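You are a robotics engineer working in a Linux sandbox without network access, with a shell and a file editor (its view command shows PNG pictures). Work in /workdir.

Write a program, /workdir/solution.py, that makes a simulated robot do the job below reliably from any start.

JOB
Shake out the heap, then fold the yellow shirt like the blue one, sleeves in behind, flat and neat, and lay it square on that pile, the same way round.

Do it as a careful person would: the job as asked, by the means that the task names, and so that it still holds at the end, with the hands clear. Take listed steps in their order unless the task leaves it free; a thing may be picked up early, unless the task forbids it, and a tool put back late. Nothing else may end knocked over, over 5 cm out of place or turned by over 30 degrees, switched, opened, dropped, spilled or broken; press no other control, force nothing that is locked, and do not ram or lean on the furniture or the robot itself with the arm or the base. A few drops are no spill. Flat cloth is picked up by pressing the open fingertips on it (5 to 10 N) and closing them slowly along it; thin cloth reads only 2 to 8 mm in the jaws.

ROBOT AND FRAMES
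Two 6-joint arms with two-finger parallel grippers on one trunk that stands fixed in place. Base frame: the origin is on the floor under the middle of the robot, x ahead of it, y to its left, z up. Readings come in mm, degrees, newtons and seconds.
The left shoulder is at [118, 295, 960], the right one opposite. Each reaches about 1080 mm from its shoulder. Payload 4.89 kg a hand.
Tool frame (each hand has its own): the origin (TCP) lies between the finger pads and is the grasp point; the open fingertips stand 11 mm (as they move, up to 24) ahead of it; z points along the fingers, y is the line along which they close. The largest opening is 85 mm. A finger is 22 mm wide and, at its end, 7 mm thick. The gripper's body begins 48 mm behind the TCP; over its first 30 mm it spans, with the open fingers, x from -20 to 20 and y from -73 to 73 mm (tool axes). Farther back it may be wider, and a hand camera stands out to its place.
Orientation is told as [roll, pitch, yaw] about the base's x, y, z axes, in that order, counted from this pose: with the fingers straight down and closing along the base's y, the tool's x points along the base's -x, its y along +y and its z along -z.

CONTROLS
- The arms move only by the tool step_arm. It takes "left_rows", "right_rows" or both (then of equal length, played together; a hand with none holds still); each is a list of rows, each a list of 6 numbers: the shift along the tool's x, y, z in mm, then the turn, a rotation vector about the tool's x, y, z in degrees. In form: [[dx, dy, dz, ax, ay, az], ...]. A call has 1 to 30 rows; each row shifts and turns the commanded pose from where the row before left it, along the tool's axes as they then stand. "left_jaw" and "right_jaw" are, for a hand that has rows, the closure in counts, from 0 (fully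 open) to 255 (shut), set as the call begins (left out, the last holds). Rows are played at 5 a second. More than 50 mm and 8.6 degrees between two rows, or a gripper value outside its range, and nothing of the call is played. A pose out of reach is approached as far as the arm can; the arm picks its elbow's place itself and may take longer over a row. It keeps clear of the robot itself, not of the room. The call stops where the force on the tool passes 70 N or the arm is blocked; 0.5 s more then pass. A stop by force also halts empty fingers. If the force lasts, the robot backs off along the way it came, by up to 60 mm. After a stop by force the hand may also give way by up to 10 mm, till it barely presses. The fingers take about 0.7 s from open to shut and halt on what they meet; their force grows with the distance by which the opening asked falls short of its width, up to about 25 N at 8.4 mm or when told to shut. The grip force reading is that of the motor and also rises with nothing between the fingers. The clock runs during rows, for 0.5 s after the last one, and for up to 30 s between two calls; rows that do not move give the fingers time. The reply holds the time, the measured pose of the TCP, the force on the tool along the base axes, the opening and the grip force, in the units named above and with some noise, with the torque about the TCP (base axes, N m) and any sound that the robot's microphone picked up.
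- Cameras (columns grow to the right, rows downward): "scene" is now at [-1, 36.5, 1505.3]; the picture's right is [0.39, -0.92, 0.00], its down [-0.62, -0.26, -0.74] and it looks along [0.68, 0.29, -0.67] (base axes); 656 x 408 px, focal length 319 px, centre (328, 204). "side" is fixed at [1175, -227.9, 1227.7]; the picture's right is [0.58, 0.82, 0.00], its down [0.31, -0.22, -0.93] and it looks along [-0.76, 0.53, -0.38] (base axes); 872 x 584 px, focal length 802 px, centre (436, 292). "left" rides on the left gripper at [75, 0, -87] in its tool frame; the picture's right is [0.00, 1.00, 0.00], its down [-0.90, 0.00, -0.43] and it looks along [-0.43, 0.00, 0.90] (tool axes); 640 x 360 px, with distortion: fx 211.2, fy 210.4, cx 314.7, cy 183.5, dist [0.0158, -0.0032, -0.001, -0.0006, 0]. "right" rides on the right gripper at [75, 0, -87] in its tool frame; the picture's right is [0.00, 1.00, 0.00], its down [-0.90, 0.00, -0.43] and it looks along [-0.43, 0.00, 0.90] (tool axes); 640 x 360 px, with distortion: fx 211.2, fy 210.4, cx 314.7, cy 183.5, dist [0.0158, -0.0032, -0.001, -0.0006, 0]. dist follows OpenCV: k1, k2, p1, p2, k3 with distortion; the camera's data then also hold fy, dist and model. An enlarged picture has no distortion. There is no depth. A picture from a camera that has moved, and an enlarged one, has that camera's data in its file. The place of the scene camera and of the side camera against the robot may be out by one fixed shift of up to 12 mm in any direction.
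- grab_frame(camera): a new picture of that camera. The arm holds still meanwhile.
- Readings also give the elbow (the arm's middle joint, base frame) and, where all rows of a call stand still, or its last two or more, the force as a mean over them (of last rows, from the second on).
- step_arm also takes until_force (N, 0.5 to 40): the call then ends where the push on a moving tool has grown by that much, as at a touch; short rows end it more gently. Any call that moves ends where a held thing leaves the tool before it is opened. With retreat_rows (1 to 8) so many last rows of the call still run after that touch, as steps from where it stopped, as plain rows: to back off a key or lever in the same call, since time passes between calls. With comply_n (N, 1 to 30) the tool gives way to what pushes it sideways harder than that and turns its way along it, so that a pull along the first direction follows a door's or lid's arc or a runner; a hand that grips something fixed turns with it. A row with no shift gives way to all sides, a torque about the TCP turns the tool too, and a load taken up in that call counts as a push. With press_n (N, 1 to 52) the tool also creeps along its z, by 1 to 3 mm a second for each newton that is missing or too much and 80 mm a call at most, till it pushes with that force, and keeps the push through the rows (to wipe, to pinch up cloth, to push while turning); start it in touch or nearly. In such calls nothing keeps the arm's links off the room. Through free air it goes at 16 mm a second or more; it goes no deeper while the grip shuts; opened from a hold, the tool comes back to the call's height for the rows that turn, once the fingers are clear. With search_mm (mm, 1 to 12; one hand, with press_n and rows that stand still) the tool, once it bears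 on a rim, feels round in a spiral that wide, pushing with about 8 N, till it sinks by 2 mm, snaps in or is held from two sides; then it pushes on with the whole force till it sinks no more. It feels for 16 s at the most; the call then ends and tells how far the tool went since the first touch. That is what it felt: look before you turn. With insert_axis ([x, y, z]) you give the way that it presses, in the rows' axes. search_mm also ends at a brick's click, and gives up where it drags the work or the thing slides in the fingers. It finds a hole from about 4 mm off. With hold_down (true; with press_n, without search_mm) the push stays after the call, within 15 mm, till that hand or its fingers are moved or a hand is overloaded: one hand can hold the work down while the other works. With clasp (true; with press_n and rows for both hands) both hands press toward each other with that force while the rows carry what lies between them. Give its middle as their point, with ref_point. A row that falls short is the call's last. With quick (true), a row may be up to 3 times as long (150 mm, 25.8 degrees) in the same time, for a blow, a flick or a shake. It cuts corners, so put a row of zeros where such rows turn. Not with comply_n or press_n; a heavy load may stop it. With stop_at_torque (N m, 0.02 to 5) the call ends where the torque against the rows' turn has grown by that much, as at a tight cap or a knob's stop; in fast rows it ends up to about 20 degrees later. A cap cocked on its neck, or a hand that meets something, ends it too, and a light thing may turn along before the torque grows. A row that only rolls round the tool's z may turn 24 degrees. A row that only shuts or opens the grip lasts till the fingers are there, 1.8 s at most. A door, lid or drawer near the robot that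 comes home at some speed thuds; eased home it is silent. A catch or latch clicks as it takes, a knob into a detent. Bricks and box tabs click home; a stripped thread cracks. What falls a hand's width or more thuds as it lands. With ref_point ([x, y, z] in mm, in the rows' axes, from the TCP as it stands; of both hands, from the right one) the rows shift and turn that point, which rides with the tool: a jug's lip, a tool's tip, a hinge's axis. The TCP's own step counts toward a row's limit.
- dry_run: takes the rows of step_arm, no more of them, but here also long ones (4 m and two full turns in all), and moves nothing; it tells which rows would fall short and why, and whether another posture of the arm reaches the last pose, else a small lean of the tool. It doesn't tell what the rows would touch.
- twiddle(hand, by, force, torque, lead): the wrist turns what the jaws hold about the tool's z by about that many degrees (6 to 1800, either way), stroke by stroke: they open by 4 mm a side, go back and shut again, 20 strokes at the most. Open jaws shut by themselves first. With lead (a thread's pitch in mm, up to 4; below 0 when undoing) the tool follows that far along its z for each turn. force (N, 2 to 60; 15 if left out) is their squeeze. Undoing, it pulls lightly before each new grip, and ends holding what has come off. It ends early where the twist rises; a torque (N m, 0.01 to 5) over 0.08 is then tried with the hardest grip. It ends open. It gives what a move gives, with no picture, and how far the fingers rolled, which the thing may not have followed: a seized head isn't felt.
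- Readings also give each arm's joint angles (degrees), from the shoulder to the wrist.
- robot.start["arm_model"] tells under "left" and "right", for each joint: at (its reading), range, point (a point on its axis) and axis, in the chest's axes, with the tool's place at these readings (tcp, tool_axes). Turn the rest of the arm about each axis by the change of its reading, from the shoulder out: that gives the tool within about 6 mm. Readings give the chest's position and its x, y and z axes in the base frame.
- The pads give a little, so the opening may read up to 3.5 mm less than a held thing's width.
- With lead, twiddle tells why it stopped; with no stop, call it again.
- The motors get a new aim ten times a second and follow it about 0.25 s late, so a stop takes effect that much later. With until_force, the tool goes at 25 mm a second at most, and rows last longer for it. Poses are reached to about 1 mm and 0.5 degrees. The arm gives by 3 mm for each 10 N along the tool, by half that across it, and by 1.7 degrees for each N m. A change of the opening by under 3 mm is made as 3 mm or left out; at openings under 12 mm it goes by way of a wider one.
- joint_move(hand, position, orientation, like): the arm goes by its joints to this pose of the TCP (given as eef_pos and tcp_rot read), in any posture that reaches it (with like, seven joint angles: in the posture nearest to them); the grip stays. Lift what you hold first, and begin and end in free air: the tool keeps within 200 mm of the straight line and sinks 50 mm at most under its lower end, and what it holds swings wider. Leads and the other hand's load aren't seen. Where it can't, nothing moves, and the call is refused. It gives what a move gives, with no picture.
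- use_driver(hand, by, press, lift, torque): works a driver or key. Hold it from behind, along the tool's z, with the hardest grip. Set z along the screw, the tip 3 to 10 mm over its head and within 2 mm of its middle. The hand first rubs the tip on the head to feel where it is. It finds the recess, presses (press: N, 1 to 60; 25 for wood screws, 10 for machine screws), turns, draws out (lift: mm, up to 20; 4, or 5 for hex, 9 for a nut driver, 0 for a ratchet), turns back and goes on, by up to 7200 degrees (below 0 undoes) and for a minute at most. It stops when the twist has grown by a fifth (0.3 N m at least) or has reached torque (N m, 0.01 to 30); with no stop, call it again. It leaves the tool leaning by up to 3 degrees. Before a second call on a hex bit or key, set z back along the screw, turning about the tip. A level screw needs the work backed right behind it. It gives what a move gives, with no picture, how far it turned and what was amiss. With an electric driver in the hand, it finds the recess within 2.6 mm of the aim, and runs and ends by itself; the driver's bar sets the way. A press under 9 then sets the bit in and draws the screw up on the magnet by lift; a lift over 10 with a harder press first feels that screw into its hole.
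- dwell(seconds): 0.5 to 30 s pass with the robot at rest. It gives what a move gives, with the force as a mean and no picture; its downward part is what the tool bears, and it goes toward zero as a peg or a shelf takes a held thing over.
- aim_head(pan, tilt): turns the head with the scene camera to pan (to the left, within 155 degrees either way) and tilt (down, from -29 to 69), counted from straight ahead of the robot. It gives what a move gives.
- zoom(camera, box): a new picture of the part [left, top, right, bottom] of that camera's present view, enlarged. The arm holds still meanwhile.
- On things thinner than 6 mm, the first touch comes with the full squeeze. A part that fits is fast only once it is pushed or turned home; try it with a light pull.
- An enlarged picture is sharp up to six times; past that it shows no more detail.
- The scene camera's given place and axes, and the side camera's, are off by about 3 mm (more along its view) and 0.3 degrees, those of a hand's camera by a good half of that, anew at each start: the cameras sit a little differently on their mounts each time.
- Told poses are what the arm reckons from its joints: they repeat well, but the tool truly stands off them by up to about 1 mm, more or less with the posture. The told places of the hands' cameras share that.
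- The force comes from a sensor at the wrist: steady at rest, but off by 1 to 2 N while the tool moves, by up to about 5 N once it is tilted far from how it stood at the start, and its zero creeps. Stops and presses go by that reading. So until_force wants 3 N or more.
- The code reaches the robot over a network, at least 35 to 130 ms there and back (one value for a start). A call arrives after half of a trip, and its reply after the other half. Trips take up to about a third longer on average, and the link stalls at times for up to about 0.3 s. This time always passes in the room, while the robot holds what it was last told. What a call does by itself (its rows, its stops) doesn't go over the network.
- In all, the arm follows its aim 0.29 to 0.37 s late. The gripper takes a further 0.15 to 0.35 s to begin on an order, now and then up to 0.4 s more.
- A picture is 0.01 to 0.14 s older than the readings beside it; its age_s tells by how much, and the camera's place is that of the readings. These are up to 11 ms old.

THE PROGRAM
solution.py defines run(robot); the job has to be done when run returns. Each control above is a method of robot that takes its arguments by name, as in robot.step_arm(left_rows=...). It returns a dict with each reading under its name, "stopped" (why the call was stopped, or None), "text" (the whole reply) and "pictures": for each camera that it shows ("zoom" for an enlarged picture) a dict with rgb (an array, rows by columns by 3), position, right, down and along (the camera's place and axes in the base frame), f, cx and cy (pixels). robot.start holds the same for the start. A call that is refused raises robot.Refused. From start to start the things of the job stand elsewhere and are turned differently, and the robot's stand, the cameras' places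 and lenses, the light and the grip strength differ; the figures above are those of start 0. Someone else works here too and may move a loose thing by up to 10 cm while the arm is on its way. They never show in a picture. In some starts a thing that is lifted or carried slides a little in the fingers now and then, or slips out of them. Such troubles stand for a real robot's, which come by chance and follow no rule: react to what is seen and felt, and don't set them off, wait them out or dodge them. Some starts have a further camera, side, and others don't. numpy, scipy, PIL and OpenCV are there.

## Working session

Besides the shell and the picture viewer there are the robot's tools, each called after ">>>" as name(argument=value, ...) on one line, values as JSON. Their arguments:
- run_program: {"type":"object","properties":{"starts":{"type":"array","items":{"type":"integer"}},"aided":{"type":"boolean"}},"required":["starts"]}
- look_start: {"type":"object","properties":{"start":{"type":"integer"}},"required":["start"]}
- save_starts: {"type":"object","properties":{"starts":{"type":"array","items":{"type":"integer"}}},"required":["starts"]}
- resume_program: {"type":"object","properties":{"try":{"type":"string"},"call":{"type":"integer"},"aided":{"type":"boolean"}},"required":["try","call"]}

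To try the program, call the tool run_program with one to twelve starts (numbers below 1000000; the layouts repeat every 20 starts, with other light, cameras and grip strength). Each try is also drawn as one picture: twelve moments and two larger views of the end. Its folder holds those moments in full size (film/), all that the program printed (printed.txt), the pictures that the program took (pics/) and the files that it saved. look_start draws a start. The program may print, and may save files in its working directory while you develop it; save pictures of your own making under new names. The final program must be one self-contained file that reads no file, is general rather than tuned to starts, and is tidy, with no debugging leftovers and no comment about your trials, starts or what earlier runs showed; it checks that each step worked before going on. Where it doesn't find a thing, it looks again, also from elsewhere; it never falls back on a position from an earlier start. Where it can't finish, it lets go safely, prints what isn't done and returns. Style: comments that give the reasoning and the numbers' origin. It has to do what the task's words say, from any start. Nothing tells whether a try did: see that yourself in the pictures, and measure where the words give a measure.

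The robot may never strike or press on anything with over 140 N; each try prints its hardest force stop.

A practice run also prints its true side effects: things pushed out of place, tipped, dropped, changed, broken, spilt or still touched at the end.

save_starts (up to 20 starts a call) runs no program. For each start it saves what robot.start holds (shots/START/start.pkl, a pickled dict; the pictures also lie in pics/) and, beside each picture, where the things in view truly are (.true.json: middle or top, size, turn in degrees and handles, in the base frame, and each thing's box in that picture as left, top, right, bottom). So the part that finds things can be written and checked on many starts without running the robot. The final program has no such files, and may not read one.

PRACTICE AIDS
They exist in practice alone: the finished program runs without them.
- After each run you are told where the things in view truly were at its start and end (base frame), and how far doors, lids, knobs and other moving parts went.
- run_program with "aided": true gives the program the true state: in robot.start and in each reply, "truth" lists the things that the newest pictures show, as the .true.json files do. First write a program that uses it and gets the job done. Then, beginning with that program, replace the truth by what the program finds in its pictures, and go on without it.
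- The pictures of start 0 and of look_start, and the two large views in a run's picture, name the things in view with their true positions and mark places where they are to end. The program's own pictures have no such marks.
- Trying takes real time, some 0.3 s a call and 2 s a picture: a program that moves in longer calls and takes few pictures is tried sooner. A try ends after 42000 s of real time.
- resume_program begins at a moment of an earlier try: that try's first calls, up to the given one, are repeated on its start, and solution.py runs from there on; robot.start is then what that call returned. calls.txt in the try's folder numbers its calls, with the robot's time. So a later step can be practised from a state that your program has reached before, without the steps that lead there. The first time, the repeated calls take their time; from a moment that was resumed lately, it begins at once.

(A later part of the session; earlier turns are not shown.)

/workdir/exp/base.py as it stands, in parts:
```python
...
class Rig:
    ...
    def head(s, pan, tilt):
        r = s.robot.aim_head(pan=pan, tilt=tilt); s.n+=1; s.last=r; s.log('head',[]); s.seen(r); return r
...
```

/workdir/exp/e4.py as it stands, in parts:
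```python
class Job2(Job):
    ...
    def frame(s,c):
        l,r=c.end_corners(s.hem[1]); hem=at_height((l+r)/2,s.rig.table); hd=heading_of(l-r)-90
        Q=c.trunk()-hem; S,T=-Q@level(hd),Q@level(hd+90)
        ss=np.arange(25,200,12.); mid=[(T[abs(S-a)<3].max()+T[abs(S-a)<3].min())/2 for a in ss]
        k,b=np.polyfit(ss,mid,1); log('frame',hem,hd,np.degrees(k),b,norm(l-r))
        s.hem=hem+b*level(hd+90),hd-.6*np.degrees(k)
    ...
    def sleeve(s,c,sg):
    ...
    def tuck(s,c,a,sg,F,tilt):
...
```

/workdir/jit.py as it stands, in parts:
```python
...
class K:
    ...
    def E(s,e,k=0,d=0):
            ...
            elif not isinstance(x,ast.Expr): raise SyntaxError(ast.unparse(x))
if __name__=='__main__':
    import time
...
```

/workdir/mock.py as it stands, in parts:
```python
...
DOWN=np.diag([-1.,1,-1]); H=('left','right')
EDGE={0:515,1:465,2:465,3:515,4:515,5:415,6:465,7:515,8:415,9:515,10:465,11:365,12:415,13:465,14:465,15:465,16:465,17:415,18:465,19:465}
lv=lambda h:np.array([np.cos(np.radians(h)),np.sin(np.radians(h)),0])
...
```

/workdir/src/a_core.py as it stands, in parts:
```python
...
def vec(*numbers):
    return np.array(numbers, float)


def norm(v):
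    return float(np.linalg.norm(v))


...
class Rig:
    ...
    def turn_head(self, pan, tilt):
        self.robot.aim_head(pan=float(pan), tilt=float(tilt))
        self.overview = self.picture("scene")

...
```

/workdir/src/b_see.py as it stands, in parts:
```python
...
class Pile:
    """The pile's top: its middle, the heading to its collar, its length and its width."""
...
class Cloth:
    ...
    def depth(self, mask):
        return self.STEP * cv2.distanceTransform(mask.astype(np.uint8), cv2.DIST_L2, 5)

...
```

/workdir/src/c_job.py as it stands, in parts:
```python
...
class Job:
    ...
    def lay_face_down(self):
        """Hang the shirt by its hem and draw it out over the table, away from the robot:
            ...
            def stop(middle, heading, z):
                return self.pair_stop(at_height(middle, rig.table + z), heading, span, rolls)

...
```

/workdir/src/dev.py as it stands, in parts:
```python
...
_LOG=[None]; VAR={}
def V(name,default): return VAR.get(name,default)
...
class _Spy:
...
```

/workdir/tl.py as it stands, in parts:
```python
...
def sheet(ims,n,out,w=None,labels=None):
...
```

View /workdir/v/a.png

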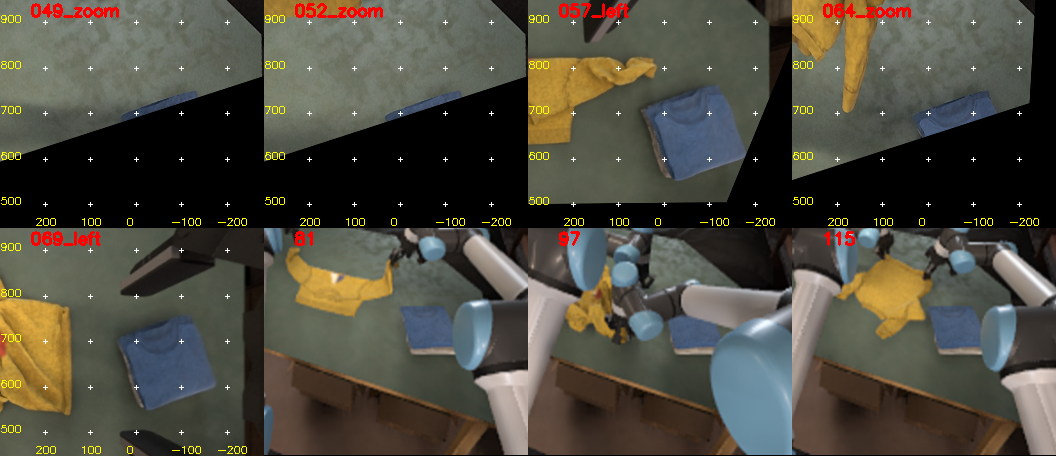

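```bash
cd /workdir && cat > cloth.py <<'EOF'
"""Own XPBD stand-in for the shirt (design aid only)."""
import numpy as np, cv2
from scipy.spatial import Delaunay
from jit import K
@K
def broad(X:'V',PI:'I',PU:'S',P:'V',npt:'i',T:'I',nt:'i',head:'I',nxt:'I',cell:'I',pairs:'I',r:'f',R2:'V',lay:'I'):
    for i in range(npt):
        p=X[PI[2*i]]*(1.-PU[i])+X[PI[2*i+1]]*PU[i]; P[i]=p; q=min(max((p+1000.)*.05,0.),139.)
        c=(int(q.x)*140+int(q.y))*140+int(q.z); cell[i]=c; nxt[i]=head[c]; head[c]=i
    ret=0
    for t in range(nt):
        ia=T[3*t]; ib=T[3*t+1]; ic=T[3*t+2]; a=X[ia]; b=X[ib]; e=X[ic]
        lo=min(max((min(min(a,b),e)-r+1000.)*.05,0.),139.); hi=min(max((max(max(a,b),e)+r+1000.)*.05,0.),139.)
        n=cross(b-a,e-a); n=n/sqrt(dot(n,n)+1e-9)
        m1=cross(b-a,n); m1=m1/sqrt(dot(m1,m1)+1e-9); m2=cross(e-b,n); m2=m2/sqrt(dot(m2,m2)+1e-9); m3=cross(a-e,n); m3=m3/sqrt(dot(m3,m3)+1e-9)
        for x in range(int(lo.x),int(hi.x)+1):
            for y in range(int(lo.y),int(hi.y)+1):
                for z in range(int(lo.z),int(hi.z)+1):
                    j=head[(x*140+y)*140+z]
                    for k in range(999):
                        if j<0:
                            k=999
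                            continue
                        i=j; j=nxt[j]; d=P[i]-a; s=dot(d,n)
                        if s*s<r*r and dot(d,m1)<r*.7 and dot(d,m3)<r*.7 and dot(P[i]-b,m2)<r*.7:
                            u=PI[2*i]; v=PI[2*i+1]
                            if u!=ia and u!=ib and u!=ic and v!=ia and v!=ib and v!=ic and ret<99000:
                                pairs[2*ret]=i; pairs[2*ret+1]=t; ret+=1
    for i in range(npt): head[cell[i]]=-1
@K
def sub(X:'V',O:'V',Vl:'V',W:'S',G:'V',n:'i',E:'I',L:'S',ne:'i',B:'I',BW:'V',nb:'i',PI:'I',PU:'S',T:'I',pairs:'I',npr:'i',BX:'V',nbx:'i',par:'S',g:'f',up:'f',steps:'i'):
    h=par[0]; mu=par[1]; mut=par[2]; damp=par[3]; ks=par[4]; floor=par[5]; bd=par[6]; kc=par[7]
    for it in range(steps):
        for i in range(n):
            O[i]=X[i]; X[i]=X[i]+(Vl[i]*damp+g)*W[i]+G[i]*(1.-W[i])
        for k in range(nb):
            i0=B[4*k]; i1=B[4*k+1]; i2=B[4*k+2]; i3=B[4*k+3]; w=BW[k]
            r=(O[i0]+Vl[i0]*bd)*w.x+(O[i1]+Vl[i1]*bd)*w.y+(O[i2]+Vl[i2]*bd)*w.z+(O[i3]+Vl[i3]*bd)*w.w
            X[i0]-=r*w.x*W[i0]; X[i1]-=r*w.y*W[i1]; X[i2]-=r*w.z*W[i2]; X[i3]-=r*w.w*W[i3]
        for k in range(ne):
            i0=E[2*k]; i1=E[2*k+1]; d=X[i1]-X[i0]; s=1.-L[k]/sqrt(dot(d,d)+1e-9); d=d*max(s*ks,s*kc)/(W[i0]+W[i1]+1e-9)
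            X[i0]+=d*W[i0]; X[i1]-=d*W[i1]
        for k in range(npr):
            i=pairs[2*k]; t=3*pairs[2*k+1]; j0=PI[2*i]; j1=PI[2*i+1]; pu=PU[i]; i0=T[t]; i1=T[t+1]; i2=T[t+2]
            a=X[i0]; e1=X[i1]-a; e2=X[i2]-a; d=X[j0]*(1.-pu)+X[j1]*pu-a; m=cross(e1,e2); mm=dot(m,m)+1e-9; s=dot(d,m)
            if s*s>h*h*mm: continue
            q=cross(d,m)/mm; u=-dot(q,e2); v=dot(q,e1)
            if min(min(u,v),1.-u-v)<0.:
                if u<0. and u<v and u<1.-u-v: u=0.; v=min(max(dot(d,e2)/dot(e2,e2),0.),1.)
                elif v<0. and v<1.-u-v: v=0.; u=min(max(dot(d,e1)/dot(e1,e1),0.),1.)
                else: q=e2-e1; v=min(max(dot(d-e1,q)/dot(q,q),0.),1.); u=1.-v
            d=d-e1*u-e2*v; s=dot(d,d)
            if s>h*h: continue
            s=sqrt(s)+1e-6; m=d/s; pen=h-s; w0=1.-u-v
            rel=d-(O[j0]*(1.-pu)+O[j1]*pu-O[i0]*w0-O[i1]*u-O[i2]*v); rn=dot(rel,m); pen=min(pen,max(-rn,0.)+.03*pen); rel=rel-m*rn
            c=m*pen-rel*min(1.,mu*pen/sqrt(dot(rel,rel)+1e-14))
            c=c/(W[j0]*(1.-pu)*(1.-pu)+W[j1]*pu*pu+W[i0]*w0*w0+W[i1]*u*u+W[i2]*v*v+.05)
            X[j0]+=c*W[j0]*(1.-pu); X[j1]+=c*W[j1]*pu; X[i0]-=c*W[i0]*w0; X[i1]-=c*W[i1]*u; X[i2]-=c*W[i2]*v
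        for b in range(nbx):
            j0=10*b
            for k in range(4): BX[j0+k]+=BX[j0+5+k]
            a=BX[j0]; e1=BX[j0+1]; e2=BX[j0+2]; e3=BX[j0+3]; w=BX[j0+4]; mm=dot(w,w)
            for i in range(n):
                d=X[i]-a
                if dot(d,d)>mm: continue
                u=dot(d,e1); v=dot(d,e2); s=dot(d,e3); p1=w.x-max(u,-u); p2=w.y-max(v,-v); p3=w.z-max(s,-s); pen=min(min(p1,p2),p3)
                if pen<=0.: continue
                if p1<=pen: m=e1*u
                elif p2<=pen: m=e2*v
                else: m=e3*s
                m=m/sqrt(dot(m,m)+1e-12); pen=min(pen,.5); rel=X[i]-O[i]-BX[j0+5]-BX[j0+6]*u-BX[j0+7]*v-BX[j0+8]*s; rel=rel-m*dot(rel,m)
                X[i]+=(m*pen-rel*min(1.,w.w*pen/sqrt(dot(rel,rel)+1e-14)))*W[i]
        for i in range(n):
            pen=floor-X[i].z
            if pen>0.:
                rel=X[i]-O[i]; rel=rel-rel*up; X[i]+=up*pen-rel*min(1.,mut*pen/sqrt(dot(rel,rel)+1e-14))*W[i]
            d=X[i]-O[i]; Vl[i]=d*min(1.,1.3/sqrt(dot(d,d)+1e-12))
@K
def raster(P:'V',T:'I',A:'V',nt:'i',Z:'S',Out:'V',w:'i',h:'i',top:'f'):
    for t in range(nt):
        a=P[T[3*t]]; b=P[T[3*t+1]]-a; c=P[T[3*t+2]]-a; det=b.x*c.y-b.y*c.x
        lo=min(max(a+min(min(b,c),0.),0.),top); hi=min(max(a+max(max(b,c),0.),0.),top)
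        if det*det>1e-9 and a.z>10. and (a+b).z>10. and (a+c).z>10.:
            for y in range(int(lo.y),int(hi.y)+1):
                for x in range(int(lo.x),int(hi.x)+1):
                    dx=float(x)-a.x; dy=float(y)-a.y; u=(dx*c.y-dy*c.x)/det; v=(b.x*dy-b.y*dx)/det; z=(a+b*u+c*v).z
                    if min(min(u,v),1.-u-v)>=0. and z<Z[y*w+x]:
                        Z[y*w+x]=z; Out[y*w+x]=A[3*t]*(1.-u-v)+A[3*t+1]*u+A[3*t+2]*v
def v4(a): a=np.asarray(a,float); return np.ascontiguousarray(np.concatenate([a,0*a[...,:1]],-1))
# half outline (a,t), and whether the stretch after each point is a seam
OUT=[(0,0,0),(0,128,1),(35,131,1),(215,152,1),(160,240,1),(109,316,0),(149,342,1),(229,277,1),(284,212,1),(328,135,1),(361,64,1),(372,50,0),(354,30,0),(350,0,0)]
def pattern(res):
    P,S=[],[]
    for k,(p,q) in enumerate(zip(OUT,OUT[1:])):
        m=max(1,round(np.hypot(q[0]-p[0],q[1]-p[1])/res))
        for j in range(m): P.append(np.array(p[:2])+(np.array(q[:2])-p[:2])*j/m); S.append(p[2] or (j==0 and OUT[k-1][2]))
    P.append(np.array(OUT[-1][:2],float)); S.append(0); P=np.array(P+[p*(1,-1) for p in P[-2:0:-1]]); S=np.array(S+S[-2:0:-1],bool); nb=len(P)
    poly=P.astype(np.float32); ins=lambda q:cv2.pointPolygonTest(poly,(float(q[0]),float(q[1])),True)
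    R,T,lay=[P[S]],[],[np.zeros(S.sum())]; n=S.sum(); rng=np.random.default_rng(1); Bd=[]
    for side in(1,-1):
        I=np.array([(a*res*.866,(t+a%2/2+side/4)*res) for a in range(40) for t in range(-40,41)])+rng.normal(0,.17*res,(40*81,2)); I=I[[ins(q)>.55*res for q in I]]
        Q=np.vstack([P,I])
        for _ in range(2):
            t=Delaunay(Q).simplices; t=t[[ins(Q[x].mean(0))>.5 for x in t]]
            acc=np.zeros_like(Q); cnt=np.zeros(len(Q)); np.add.at(acc,t.ravel(),np.repeat(Q[t].mean(1),3,0)); np.add.at(cnt,t.ravel(),1); Q[nb:]=(acc/np.maximum(cnt,1)[:,None])[nb:]
        idx=np.zeros(len(Q),int); idx[:nb][S]=np.arange(S.sum()); own=np.r_[~S,np.ones(len(I),bool)]; idx[own]=n+np.arange(own.sum()); n+=own.sum()
        R.append(Q[own]); lay.append(np.full(own.sum(),side)); T.append(np.c_[idx[t],np.full(len(t),side)]); Bd+=[tuple(sorted((idx[k],idx[(k+1)%nb]))) for k in range(nb)]
    T=np.vstack(T); _,k=np.unique(np.sort(T[:,:3],1),axis=0,return_index=True)
    return np.vstack(R),np.concatenate(lay),T[np.sort(k)],sorted(set(Bd))
HEAD=np.full(140**3,-1); PAIRS=np.zeros(200000,int)
class Shirt:
    DT=.0005; SUB=8
    def __init__(s,res=14,c=9.,mu=.6,mut=.45,h=1.8):
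        s.R,s.lay,T,Bd=pattern(res); s.face=T[:,3]; s.T=T=np.ascontiguousarray(T[:,:3]); s.n=n=len(s.R); ed={}
        for k,t in enumerate(T):
            for j in range(3): ed.setdefault(tuple(sorted((t[j],t[(j+1)%3]))),[]).append((t[(j+2)%3],s.face[k]))
        s.E=np.ascontiguousarray(np.random.default_rng(0).permutation(list(ed))); s.L=np.linalg.norm(s.R[s.E[:,0]]-s.R[s.E[:,1]],axis=1); B,W=[],[]
        cr=lambda a,b:abs(a[0]*b[1]-a[1]*b[0]); cot=lambda a,b:a@b/cr(a,b)
        for (i,j),o in ed.items():
            if len(o)==2 and o[0][1]==o[1][1]:
                k,l=o[0][0],o[1][0]; x=s.R; e=x[j]-x[i]; c1,c2,c3,c4=cot(e,x[k]-x[i]),cot(e,x[l]-x[i]),cot(-e,x[k]-x[j]),cot(-e,x[l]-x[j])
                B.append((i,j,k,l)); W.append(np.array([c3+c4,c1+c2,-c1-c3,-c2-c4])*np.sqrt(2/(cr(e,x[k]-x[i])+cr(e,x[l]-x[i]))))
        s.B=np.array(B); s.BW0=np.array(W)*np.sqrt(9810/(res*res*.866))*s.DT; s.stiff(c)
        s.PI=np.array([(i,i) for i in range(n)]+[e for e in Bd for _ in(0,1)]); s.PU=np.r_[np.zeros(n),np.tile([1/3,2/3],len(Bd))]
        s.par=np.array([h,mu,mut,1-2.5*s.DT,.6,731.,12.,.1]); s.W=np.ones(n); s.G=np.zeros((n,4)); s.V=np.zeros((n,4)); s.O=np.zeros((n,4)); s.flat((700,150),-90,1)
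    def stiff(s,c): s.BW=np.ascontiguousarray(s.BW0*c**1.5)
    def flat(s,hem,hd,up):
        f=np.array([np.cos(np.radians(hd)),np.sin(np.radians(hd)),0]); l=np.array([-f[1],f[0],0])
        s.X=v4(np.array([*hem,732])-s.R[:,:1]*f+up*s.R[:,1:]*l+up*s.lay[:,None]*[0,0,.95]); s.V[:]=0
    def tick(s,boxes):
        m=len(s.PU); P=np.empty((m,4)); a=np.empty(m,int); b=np.empty(m,int)
        s.np=broad(s.X,s.PI,s.PU,P,m,s.T,len(s.T),HEAD,a,b,PAIRS,s.par[0]+3.,P,a)
        sub(s.X,s.O,s.V,s.W,s.G,s.n,s.E,s.L,len(s.E),s.B,s.BW,len(s.B),s.PI,s.PU,s.T,PAIRS,s.np,boxes,len(boxes),s.par,(0,0,-9810*s.DT**2,0),(0,0,1,0),s.SUB)
    def at(s,a,t): return s.X[np.argmin(np.hypot(*(s.R-(a,t)).T)),:3].copy()
    def layers(s,p,below=1e9):
        a,b,c=(s.X[s.T[:,k],:2]-p[:2] for k in range(3)); cr=lambda a,b:a[:,0]*b[:,1]-a[:,1]*b[:,0]; u,v,w=cr(a,b),cr(b,c),cr(c,a)
        return int(np.sum((u*v>0)&(u*w>0)&(s.X[s.T,2].min(1)<below)&(s.W[s.T].min(1)>0)))
    def draw(s,im,P,Z=None,scale=1.):
        """P: pixel x, y, depth. Paints into RGB im."""
        h,w=im.shape[:2]; Z=np.full((h,w),1e5) if Z is None else Z; Out=np.zeros((h,w,4)); X=s.X[:,:3]; N=np.cross(X[s.T[:,1]]-X[s.T[:,0]],X[s.T[:,2]]-X[s.T[:,0]]); A=np.zeros((len(s.T),3,4))
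        for f in(1,-1):
            k=s.face==f; Nv=np.zeros((s.n,3)); np.add.at(Nv,s.T[k].ravel(),np.repeat(N[k],3,0)); Nv/=np.linalg.norm(Nv,axis=1)[:,None]+1e-9
            Nt=N[k]/(np.linalg.norm(N[k],axis=1)[:,None]+1e-9); A[k,:,2]=.5+.5*abs((.6*Nv[s.T[k]]+.4*Nt[:,None])@[-.4,.3,.86])
        A[...,:2]=s.R[s.T]; A[...,3]=s.face[:,None]; raster(v4(P),s.T,A,len(s.T),Z,Out,w,h,(w-1,h-1,1e9,0))
        m=Out[...,2]>0; a,t,l,f=Out[m].T; col=np.tile([215.,160,45],(len(a),1))
        col[(a<35)|(np.hypot(a-372,t)<np.where(f>0,62,40))|(abs(t)*.84-a*.545>175)]*=.9
        pr=(f>0)&(a>195)&(abs(t)<(295-a)*.45); col[pr]=(215,205,185); col[pr&(t>5)]=(60,70,130); col[pr&(a<220)]=(180,55,40)
        if scale:
            Zc=np.minimum(Z,np.median(Z[m])+60) if m.any() else Z; l=l*np.clip(1-.09*(Zc-cv2.GaussianBlur(Zc,(0,0),3*scale))[m],.55,1.03)
        im[m]=np.clip(col*l[:,None],0,255); return Out,Z
    def top(s,c,hd=0,size=(520,520),k=1.6,pile=None,full=False):
        f=np.array([np.cos(np.radians(hd)),np.sin(np.radians(hd)),0]); l=np.array([-f[1],f[0],0]); im=np.full((int(size[0]/k),int(size[1]/k),3),(80,90,70),np.uint8)
        px=lambda X:np.c_[(size[1]/2-(X-[*c[:2],0])@l)/k,(size[0]/2-(X-[*c[:2],0])@f)/k,2000-X[:,2]]
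        if pile is not None: cv2.fillPoly(im,[np.int32(px(pile)[:,:2])],(60,85,130))
        o=s.draw(im,px(s.X[:,:3]),np.full(im.shape[:2],1271.),1.6/k)
        for x in range(-400,401,100):
            for t in(-92,0,92): cv2.drawMarker(im,(int((size[1]/2-t)/k),int((size[0]/2-x)/k)),(0,0,255),0,3)
        return (im,*o) if full else im[:,:,::-1].copy()
    def side(s,c,hd=0,size=(520,520),k=1.6,el=15):
        f=np.array([np.cos(np.radians(hd)),np.sin(np.radians(hd)),0]); l=np.array([-f[1],f[0],0]); e=np.radians(el); u=f*np.sin(e)+[0,0,np.cos(e)]; f=np.cross(l,u)
        im=np.full((int(size[0]/k),int(size[1]/k),3),(70,70,70),np.uint8); Q=s.X[:,:3]-c
        s.draw(im,np.c_[(size[1]/2-Q@l)/k,(size[0]/2-Q@u)/k,1500+Q@f],None,1.6/k); return im[:,:,::-1].copy()
if __name__=='__main__':
    import time
    from tl import sheet
    ims=[]
    for c in(6,9,12):
        s=Shirt(c=c); k=s.R[:,0]>215; s.flat((700,0),-90,1); X=s.X; a=s.R[:,0]; r=8+s.lay*-.95; th=np.clip((a-190)/8,0,np.pi)
        X[:,1]=np.minimum(a,190)+r*np.sin(th)-np.maximum(a-190-8*np.pi,0); X[:,2]=740-r*np.cos(th); t=time.time()
        for _ in range(250): s.tick(np.zeros((0,10,4)))
        print(s.n,s.np,time.time()-t,s.X[:,2].max(),abs(s.V).max()/s.DT); ims.append(s.top((700,100),-90,(400,740)))
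    sheet(ims,3,'v/a.png')
EOF
python3 cloth.py; for s in 13 12 7 0; do grep -A1 "take_hem>look_down grab" runs/010_start$s/log.txt | grep -o "top_z': [0-9.]*" | head -1;  grep -A1 "flat>look_down grab" runs/010_start$s/log.txt | grep -o "top_z': [0-9.]*" | tr '\n' ' '; done
```

```text
1580 7496 1.5421772003173828 750.9598335536797 6.734507703185955
1580 7699 1.5113999843597412 750.9355017547164 17.09554069384467
1580 7638 1.4978792667388916 751.0393298231047 1.655941946864914
top_z': 765.0
top_z': 756.0 top_z': 774.0 top_z': 788.0 top_z': 788.0 top_z': 772.0
top_z': 762.0 top_z': 764.0 top_z': 771.0 top_z': 789.0 top_z': 789.0 top_z': 774.0
top_z': 772.0 top_z': 765.0 top_z': 784.0 top_z': 784.0 top_z': 781.0
top_z': 782.0 top_z': 782.0 top_z': 788.0 top_z': 788.0 
```

View /workdir/v/a.png

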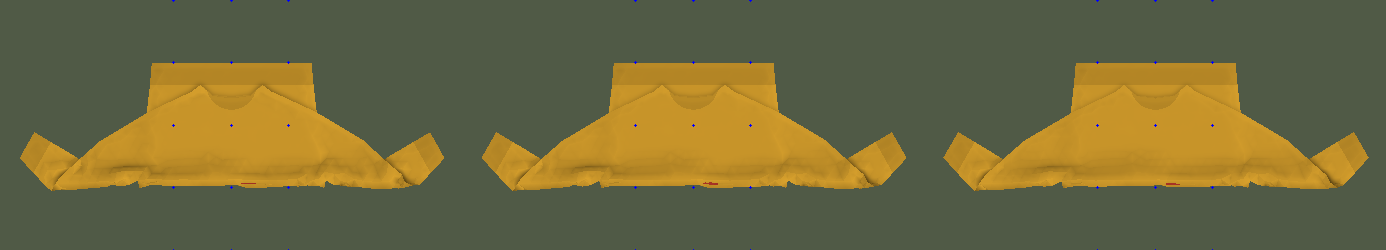

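```bash
cd /workdir && cat > sim.py <<'EOF'
"""Mock robot with my own cloth model."""
import sys,time,pickle,copy,types,numpy as np,cv2
from mock import Mock,Rot,DOWN,H,EDGE,lv
from cloth import Shirt,v4
from tl import sheet
def tiplen(w): return 24-13*(w/85)**2.7
class Sim(Mock):
    def __init__(s,i,**k):
        super().__init__(i); s.c=Shirt(**k); s.q={h:(s.p[h][0].copy(),s.p[h][1].copy()) for h in H}; s.w={h:85. for h in H}; s.goal=dict(s.w); s.pin={h:None for h in H}; s.drag={h:None for h in H}
        s.read={h:85. for h in H}; s.asleep=False; s.film=[]; s.every=None; s.t=0; s.stop={h:0 for h in H}; s.lift={h:0 for h in H}
        b=s.T['folded blue shirt']; s.pm=np.array([*b['centre'][:2],781.]); s.ph=b['yaw']+90; s.pile=np.array([s.pm+124*lv(s.ph+45+90*k) for k in range(4)])
    def support(s,p): d=p-s.pm; return 781 if max(abs(d@lv(s.ph)),abs(d@lv(s.ph+90)))<88 else 730
    def low(s,h,p,R,w):
        """how far the hand is too deep"""
        out=-99
        for sg in(1,-1):
            t=p+R@[0,sg*(w/2+3.5),tiplen(w)]; z=t[2]-11*abs(R[2,0])-3.5*abs(R[2,1]); f=s.support(t)
            if z<f+45: out=max(out,f+(s.lift[h] if s.drag[h] else s.c.layers(t,z+3)*s.c.par[0])+.6-z)
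        return out
    def boxes(s):
        B=[]
        for h in H:
            p,R=s.q[h]; w=s.w[h]
            for sg in(1,-1): B.append([p+R@[0,sg*(w/2+5),tiplen(w)-35],*R.T,(12,5.6,35.3)])
            B.append([p+R@[0,0,-75],*R.T,(20,40+w*.39,27)])
        B.append([s.pm-[0,0,40],lv(s.ph),lv(s.ph+90),(0,0,1),(88,88,41)]); B=v4(B); B[:,4,3]=.8; return B
    def tick(s,poses,rate):
        c=s.c; dt=c.DT*c.SUB; B0=s.boxes(); s.t+=dt
        for h in H:
            p,R=s.q[h]=poses.get(h,s.q[h]); X=c.X[:,:3]
            if s.goal[h]>s.w[h]+.01:
                if s.pin[h]: c.W[s.pin[h][0]]=1; s.pin[h]=None
                s.w[h]=s.read[h]=min(s.goal[h],s.w[h]+120*dt)
            elif s.goal[h]<s.w[h]-.01 and not s.pin[h]:
                if s.goal[h]<3 and not s.drag[h]:
                    L=(X-p)@R; w=s.w[h]; on=s.low(h,p,R,w)>-1.5
                    k=np.flatnonzero(on&(abs(L[:,0])<15)&(abs(abs(L[:,1])-w/2-7)<8)&(abs(L[:,2]-tiplen(w)-14)<20)); mid=on&(abs(L[:,0])<25)&(abs(L[:,1])<w/2)&(abs(L[:,2]-24)<30)
                    n=[c.layers(p+R@[0,sg*(w/2+3.5),22]) for sg in(1,-1)]; s.lift[h]=min(max(n),4)*c.par[0]*on
                    s.stop[h]=(sum(n) if on else 0)*c.par[0]; c.X[mid,2]+=.4; c.V[mid,2]+=.12; s.drag[h]=(k,np.sign(L[k,1])); c.W[k]=0
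                old=s.w[h]; s.w[h]=s.read[h]=max(s.goal[h],old-rate*dt)
                if s.drag[h]:
                    k,sg=s.drag[h]; c.G[k,:3]=sg[:,None]*R[:,1]*[1,1,0]*(s.w[h]-old)/2/c.SUB; L=(X-p)@R
                    ins=np.flatnonzero((abs(L[:,0])<13)&(abs(L[:,1])<s.w[h]/2+2)&(L[:,2]<25)&(L[:,2]>-14))
                    if s.w[h]<=max(3.6,s.stop[h],.35*len(ins)):
                        c.W[k]=1; s.drag[h]=None; s.pin[h]=(ins,L[ins]); c.W[ins]=0; s.read[h]=.6*s.w[h] if len(ins) else 0.
            if s.pin[h]: k,L=s.pin[h]; c.G[k,:3]=(p+L@R.T-X[k])/c.SUB
        B=s.boxes()
        if s.asleep and abs(B-B0).max()>1e-3 and min(np.min(np.sum((c.X-b[0])**2,axis=1)) for b in B[:6])<60**2: s.asleep=False
        if not s.asleep: c.tick(np.ascontiguousarray(np.concatenate([B0,(B-B0)/c.SUB],1)))
        if s.every and s.t>=s.next: s.next+=s.every[0]; s.film.append(s.every[1](s))
    def record(s,dt,f): s.every=(dt,f); s.next=s.t
    def step_arm(s,**k):
        t0=time.process_time(); hs=[h for h in H if h+'_rows' in k]; tr={}
        for h in hs:
            p,R=s.p[h]; tr[h]=[np.c_[R,p]]
            for r in k[h+'_rows']: p=p+R@r[:3]; R=R@Rot.from_rotvec(r[3:],degrees=True).as_matrix(); tr[h].append(np.c_[R,p])
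        super().step_arm(**k); n=len(tr[h])-1; dt=s.c.DT*s.c.SUB; press='press_n' in k; rate=30 if press else 110; T=n*.2+.7
        if 'until_force' in k: tr={h:[tr[h][0],np.c_[s.p[h][1],s.p[h][0]]] for h in hs}; n=1; T=.9
        if press:
            for h in hs:
                p,R=s.p[h]; d=(s.low(h,p,R,s.w[h])-3)*np.array([0,0,1.]); tr[h]=tr[h][:1]+[m+np.c_[np.zeros((3,3)),d] for m in tr[h][1:]]
                if h+'_jaw' in k: T=max(T,.6+s.w[h]/rate)
        ts=np.arange(0,T,dt); ker=np.ones(int(.2/dt))
        for h in hs:
            M=np.array(tr[h]).reshape(-1,12); M=np.stack([np.convolve(np.interp(np.arange(-.4,T,dt),np.arange(n+1)*.2,x),ker/len(ker),'valid')[:len(ts)] for x in M.T],1).reshape(-1,3,4)
            U,_,Vt=np.linalg.svd(M[:,:,:3]); tr[h]=(M[:,:,3],U@Vt)
        ex={h:max(0,s.q[h][0][2]-tr[h][0][0][2]) for h in hs}; want=dict(ex)
        for j,t in enumerate(ts):
            for h in hs:
                if t>.3 and h+'_jaw' in k: s.goal[h]=85*(1-k[h+'_jaw']/255)
                if j%5==0: m=min(j+5,len(ts)-1); want[h]=max(0,s.low(h,tr[h][0][m],tr[h][1][m],s.w[h]))
                ex[h]+=np.clip(want[h]-ex[h],-.1,.3)
            s.tick({h:(tr[h][0][j]+[0,0,ex[h]],tr[h][1][j]) for h in hs},rate)
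        for h in hs:
            if press: s.p[h]=(s.q[h][0]+.35*k['press_n']*s.q[h][1][:,2],s.p[h][1])
            s.r[h+'_eef_pos']=s.q[h][0].round(1).tolist(); s.r[h+'_ft_force']=[0,0,round(1.9*float(ex[h]),1)]
        for h in H: s.r[h+'_gripper_width']=round(float(s.read[h]),1)
        if not s.asleep:
            for _ in range(40): s.tick({},rate)
            s.asleep=np.percentile(abs(s.c.V),99)/s.c.DT<4
        s.cpu+=time.process_time()-t0; return s.r
    def dwell(s,seconds):
        for _ in range(int(seconds*250)): s.tick({},110)
        return s.r
    def render(s,c,size,name):
        t0=time.process_time(); im=np.zeros((*size,3),np.uint8); im[:]=(85,65,55); A=np.array([c['right'],c['down'],c['along']]).T
        def poly(P,col):
            Q=(np.array(P,float)-c['position'])@A; out=[]
            for a,b in zip(Q,np.roll(Q,-1,0)):
                if a[2]>20: out.append(a)
                if (a[2]>20)!=(b[2]>20): out.append(a+(b-a)*(20-a[2])/(b[2]-a[2]))
            if out: o=np.array(out); cv2.fillConvexPoly(im,cv2.convexHull(np.int32(16*(o[:,:2]/o[:,2:]*c['f']+[c['cx'],c['cy']]))),col,cv2.LINE_8,4)
        E=EDGE[s.i]; poly([(E,-300,730),(E+810,-300,730),(E+810,940,730),(E,940,730)],(80,85,68))
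        poly(s.pm+(s.pile-s.pm)*.96,(60,85,130)); poly([s.pm+60*lv(s.ph)+14*lv(60*k) for k in range(6)],(45,65,100))
        Q=(s.c.X[:,:3]-c['position'])@A; Q[:,:2]=Q[:,:2]/np.maximum(Q[:,2:],1)*c['f']+[c['cx'],c['cy']]; _,Z=s.c.draw(im,Q,None,.7)
        for b in s.boxes()[[0,1,3,4]]:
            q=(b[0,:3]-c['position'])@A
            if q[2]<150: poly([b[0,:3]+(b[4,:3]*np.array(g))@b[1:4,:3] for g in((1,1,1),(1,-1,1),(-1,-1,1),(-1,1,1),(1,1,-1),(1,-1,-1),(-1,-1,-1),(-1,1,-1))],(30,28,28))
        s.cpu+=time.process_time()-t0; s.last=im
        return dict(pictures={name:dict(c,rgb=im)},truth=[dict(name='yellow shirt',own_corners=[s.c.at(130,t).round().tolist() for t in(-330,330)]),s.T['folded blue shirt']])
    def s1(s,hem,hd,up=-1):
        """as laid by the cuffs, yoke on top"""
        c=s.c; c.flat(hem[:2],hd,up); a,t=c.R.T; line=np.maximum(a-205,0)+0*t; r=7-up*c.lay*.95; f=lv(hd)
        sl=(abs(t)>152); th=np.clip((a-195)/7,0,np.pi); A=np.minimum(a,195)+r*np.sin(th)-np.maximum(a-217,0); z=739-r*np.cos(th)
        A[sl]=412-a[sl]; z[sl]=739+r[sl]; c.X[:,:3]+=(a-A)[:,None]*f; c.X[:,2]=z; s.dwell(.6)
def build(*files):
    src=''.join(open('/workdir/'+f).read() for f in (*files,'src/dev.py'))+'\nT0=0; LIMIT=1e12\n'; import linecache
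    linecache.cache['solution.py']=(len(src),None,src.splitlines(True),'solution.py')
    S=types.ModuleType('S'); sys.modules['S']=S; exec(compile(src,'solution.py','exec'),S.__dict__); S._LOG[0]=open('/dev/null','w'); return S
def ready(S,m,cls='Job',log=None):
    if log: S._LOG[0]=open(log,'w')
    j=getattr(S,cls)(S._Spy(m)); j.rig.table=730.; j.edge=EDGE[m.i]+7.; j.rig.pile=S.Pile(m.pm.copy(),m.ph,180.,176.); j.rig.turn_head(18,38); return j
def pmap(f,items):
    import multiprocessing as mp
    cv2.setNumThreads(0)
    with mp.get_context('fork').Pool(2) as p: return p.map(f,items,1)
EOF
cat > /tmp/t1.py <<'EOF'
from sim import *
import traceback
S=build('src/a_core.py','src/b_see.py','src/c_job.py','exp/e4.py')
def one(k):
    m=Sim(2,**k); m.s1((640,360),180); j=ready(S,m,'Job2',f'/tmp/sim{k["c"]}.txt'); j.hem=S.vec(640,360,730),180.; ims=[]; tz=[]
    def snap(): ims.append(m.c.top(j.hem[0]-190*lv(j.hem[1]),j.hem[1],(460,440),1.4)); tz.append(round(m.c.X[:,2].max()))
    try:
        j.lay_face_down(); c=j.flat(); j.frame(c); snap()
        for sg in(-1,1): j.sleeve(c,sg); c=j.flat(); snap()
        j.tuck(c,22,-1,84,45); j.flat(); snap()
    except Exception: print(traceback.format_exc()[-300:]); snap()
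    print(k,tz,m.t,m.cpu); return (ims+[ims[0]*0]*4)[:4]
sheet(sum(pmap(one,[dict(c=9),dict(c=14)]),[]),4,'/workdir/v/a.png')
EOF
export OMP_NUM_THREADS=1 OPENBLAS_NUM_THREADS=1; time python3 /tmp/t1.py; grep -hE "^(hang|hem)" /tmp/sim9.txt /tmp/sim14.txt
```

```text
^^
    return umr_maximum(a, axis, None, out, keepdims, initial, where)
ValueError: zero-size array to reduction operation maximum which has no identity

{'c': 9} [787, 794, 801, 801] 73.54399999999795 104.04696315000002
{'c': 14} [775, 797, 799, 798] 84.61200000001148 111.46796076399998
hem [640.7, 234.0, 732.0] [641.3, 486.7, 732.0] 252.67
hem [621.7, 236.3, 734.0] [625.0, 485.7, 734.0] 249.36
hang 387 345 4734
hem [784.7, 171.3, 732.0] [530.0, 186.7, 732.0] 255.13
hang 339 324 0
hem [640.7, 234.0, 732.0] [641.3, 486.7, 732.0] 252.67
hem [621.7, 236.3, 734.0] [625.0, 485.7, 734.0] 249.36
hang 408 321 3807
hem [784.7, 165.3, 732.0] [566.7, 200.0, 732.0] 220.74
hang 339 336 0
real	1m54.055s
user	3m38.684s
sys	0m0.235s
```

View /workdir/v/a.png

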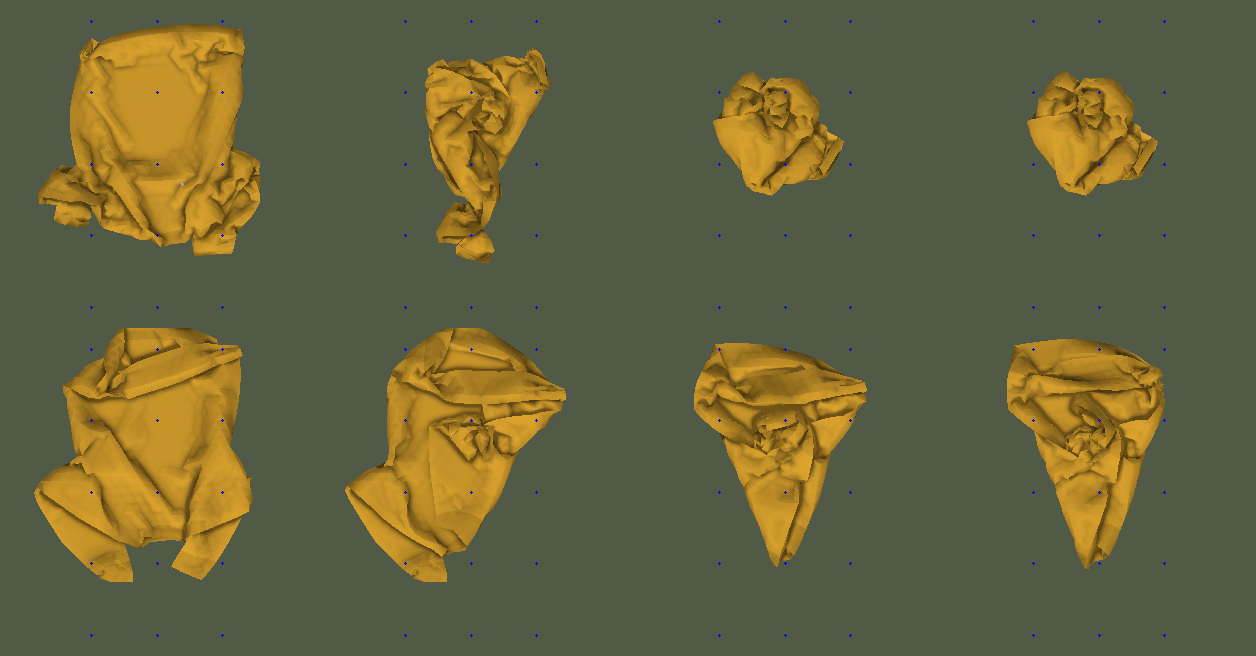

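```bash
cd /workdir && python3 - <<'EOF'
s=open('cloth.py').read()
s=s.replace("r:'f',R2:'V',lay:'I'):","r:'f',PR:'V',TR:'V'):")
s=s.replace("""                    for k in range(999):
                        if j<0:
                            k=999
                            continue
""","""                    for k in range(999):
                        if j<0:
                            k=999
                            continue
""")
s=s.replace("""                                pairs[2*ret]=i; pairs[2*ret+1]=t; ret+=1""","""                                q=PR[i]-TR[t]; q=q*q; mode=0
                                if q.x+q.y<1600. and q.w>2.: mode=1
                                elif q.z>1600.: mode=2
                                if q.x+q.y>300. or_ mode==1: pairs[3*ret]=i; pairs[3*ret+1]=t; pairs[3*ret+2]=mode; ret+=1""").replace("if q.x+q.y>300. or_ mode==1:","if q.x+q.y+max(q.w-2.,0.)*999.>260.:")
s=s.replace("i=pairs[2*k]; t=3*pairs[2*k+1];","i=pairs[3*k]; t=3*pairs[3*k+1];")
s=s.replace("""            q=cross(d,m)/mm; u=-dot(q,e2); v=dot(q,e1)
            if min(min(u,v),1.-u-v)<0.:
""","""            mode=pairs[3*k+2]; wrong=0
            if mode==2 and s<0.: continue
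            if mode==1 and s>0.: wrong=1
            q=cross(d,m)/mm; u=-dot(q,e2); v=dot(q,e1)
            if min(min(u,v),1.-u-v)<0.:
                if wrong==1: continue
""")
s=s.replace("s=sqrt(s)+1e-6; m=d/s; pen=h-s; w0=1.-u-v\n","s=sqrt(s)+1e-6; m=d/s; pen=h-s; w0=1.-u-v; fr=mu\n            if mode==1: fr=mu*.5\n            if wrong==1: m=-m; pen=.004; fr=0.\n")
s=s.replace("c=m*pen-rel*min(1.,mu*pen/","c=m*pen-rel*min(1.,fr*min(pen,.03)/").replace("+.03*pen)","+.015*pen)")
s=s.replace("d=d*max(s*ks,s*kc)/","d=d*min(max(s*ks,s*kc),max(s*ks,(s+.15)*.2))/")
s=s.replace("PAIRS=np.zeros(200000,int)","PAIRS=np.zeros(300000,int)").replace("s.par[0]+3.,P,a)","s.par[0]+3.,s.PR,s.TR)")
s=s.replace("s.n=n=len(s.R); ed={}","""s.n=n=len(s.R); ed={}
        u,v=s.R[T[:,1]]-s.R[T[:,0]],s.R[T[:,2]]-s.R[T[:,0]]; k=(u[:,0]*v[:,1]-u[:,1]*v[:,0])*s.face>0; T[k]=T[k][:,::-1]""")
s=s.replace("        s.par=np.array([h,mu,mut,1-2.5*s.DT,.6,731.,12.,.1])","""        a,t=s.R.T; ax=np.where(abs(t)>150,np.sign(t)*(abs(t)*.84-a*.545)*1.,0)*0+a*0; d=np.hypot(a-270,np.maximum(abs(t)-135,0)); sl=(abs(t)>150)&(abs(t)*.84-a*.545>0)
        ax=np.where(sl,270+(abs(t)*.84-a*.545),np.minimum(a,215)+.3*np.maximum(a-215,0)); A=np.c_[s.R,ax,s.lay]; s.PR=A[s.PI].mean(1); s.TR=A[T].mean(1); s.TR[:,3]=s.face
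        s.par=np.array([h,mu,mut,1-2.5*s.DT,.6,731.,4.,kc])""").replace("c=9.,mu=.6,mut=.45,h=1.8","c=14.,mu=.5,mut=.45,h=1.8,kc=.01")
open('cloth.py','w').write(s)
EOF
cat > /tmp/t2.py <<'EOF'
from sim import *
import traceback
S=build('src/a_core.py','src/b_see.py','src/c_job.py','exp/e4.py')
def one(k):
    m=Sim(2,**k); m.s1((640,360),180,up=1); j=ready(S,m,'Job2',f'/tmp/sim{k["c"]}.txt'); j.hem=S.vec(640,360,730),180.; ims=[]; tz=[]
    def snap(): ims.append(m.c.top(j.hem[0]-190*lv(j.hem[1]),j.hem[1],(460,440),1.6)); tz.append(round(m.c.X[:,2].max()))
    old=j.carry
    def carry(*a,**kw):
        if not ims: snap()
        old(*a,**kw)
        if len(ims)==1: ims.append(m.c.side([700,220,1050],0,(460,440),1.6))
    j.carry=carry
    try:
        j.lay_face_down(); c=j.flat(); j.frame(c); snap()
        for sg in(-1,1): j.sleeve(c,sg); c=j.flat(); snap()
    except Exception: print(traceback.format_exc()[-300:]); snap()
    print(k,tz,m.t,m.cpu); return (ims+[ims[0]*0]*5)[:5]
sheet(sum(pmap(one,[dict(c=11),dict(c=15,kc=.02)]),[]),5,'/workdir/v/a.png')
EOF
export OMP_NUM_THREADS=1 OPENBLAS_NUM_THREADS=1; time python3 /tmp/t2.py; grep -hE "^(hang|hem)|press_n" /tmp/sim11.txt /tmp/sim15.txt | cut -c1-20,110-250
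```

```text
{'c': 15, 'kc': 0.02} [753, 757, 760, 764] 65.22399999998778 83.84666504399999
{'c': 11} [755, 762, 761, 768] 65.42399999998803 88.98665162799998
hem [641.3, 233.3, 7
#7 lay_face_down>tak54, 467, 756] [0, 0, 90] F[0, 0, 6.4] w0.0 | r [653, 251, 756] [0, 0, 90] F[0, 0, 6.4] w0.0 
hem [624.3, 237.3, 7
#13 lay_face_down>ta[644, 463, 756] [0, 0, 90] F[0, 0, 6.4] w0.0 | r [642, 259, 756] [0, 0, 90] F[0, 0, 6.4] w0.0 
hem [611.0, 239.0, 7
#19 lay_face_down>ta[635, 456, 756] [0, 0, 90] F[0, 0, 6.4] w4.3 | r [635, 265, 756] [0, 0, 90] F[0, 0, 6.4] w3.2 
hang 414 351 0
#28 sleeve>fold>pinc[0, 0, 15.3] w3.1 
#37 sleeve>fold>pinc[0, 0, 15.3] w3.3 
hem [640.7, 234.0, 7
#7 lay_face_down>tak54, 467, 756] [0, 0, 90] F[0, 0, 6.4] w2.1 | r [653, 252, 756] [0, 0, 90] F[0, 0, 6.4] w0.0 
hem [624.0, 237.7, 7
#13 lay_face_down>ta[643, 463, 755] [0, 0, 90] F[0, 0, 3.0] w2.1 | r [642, 260, 756] [0, 0, 90] F[0, 0, 6.4] w0.0 
hem [607.3, 241.3, 7
#19 lay_face_down>ta[634, 458, 756] [0, 0, 89] F[0, 0, 6.4] w3.2 | r [632, 267, 755] [0, 0, 89] F[0, 0, 3.0] w3.2 
hang 387 351 0
#28 sleeve>fold>pinc[0, 0, 8.5] w4.2 
#37 sleeve>fold>pinc[0, 0, 15.3] w2.4 
real	1m31.580s
user	2m56.242s
sys	0m0.222s
```

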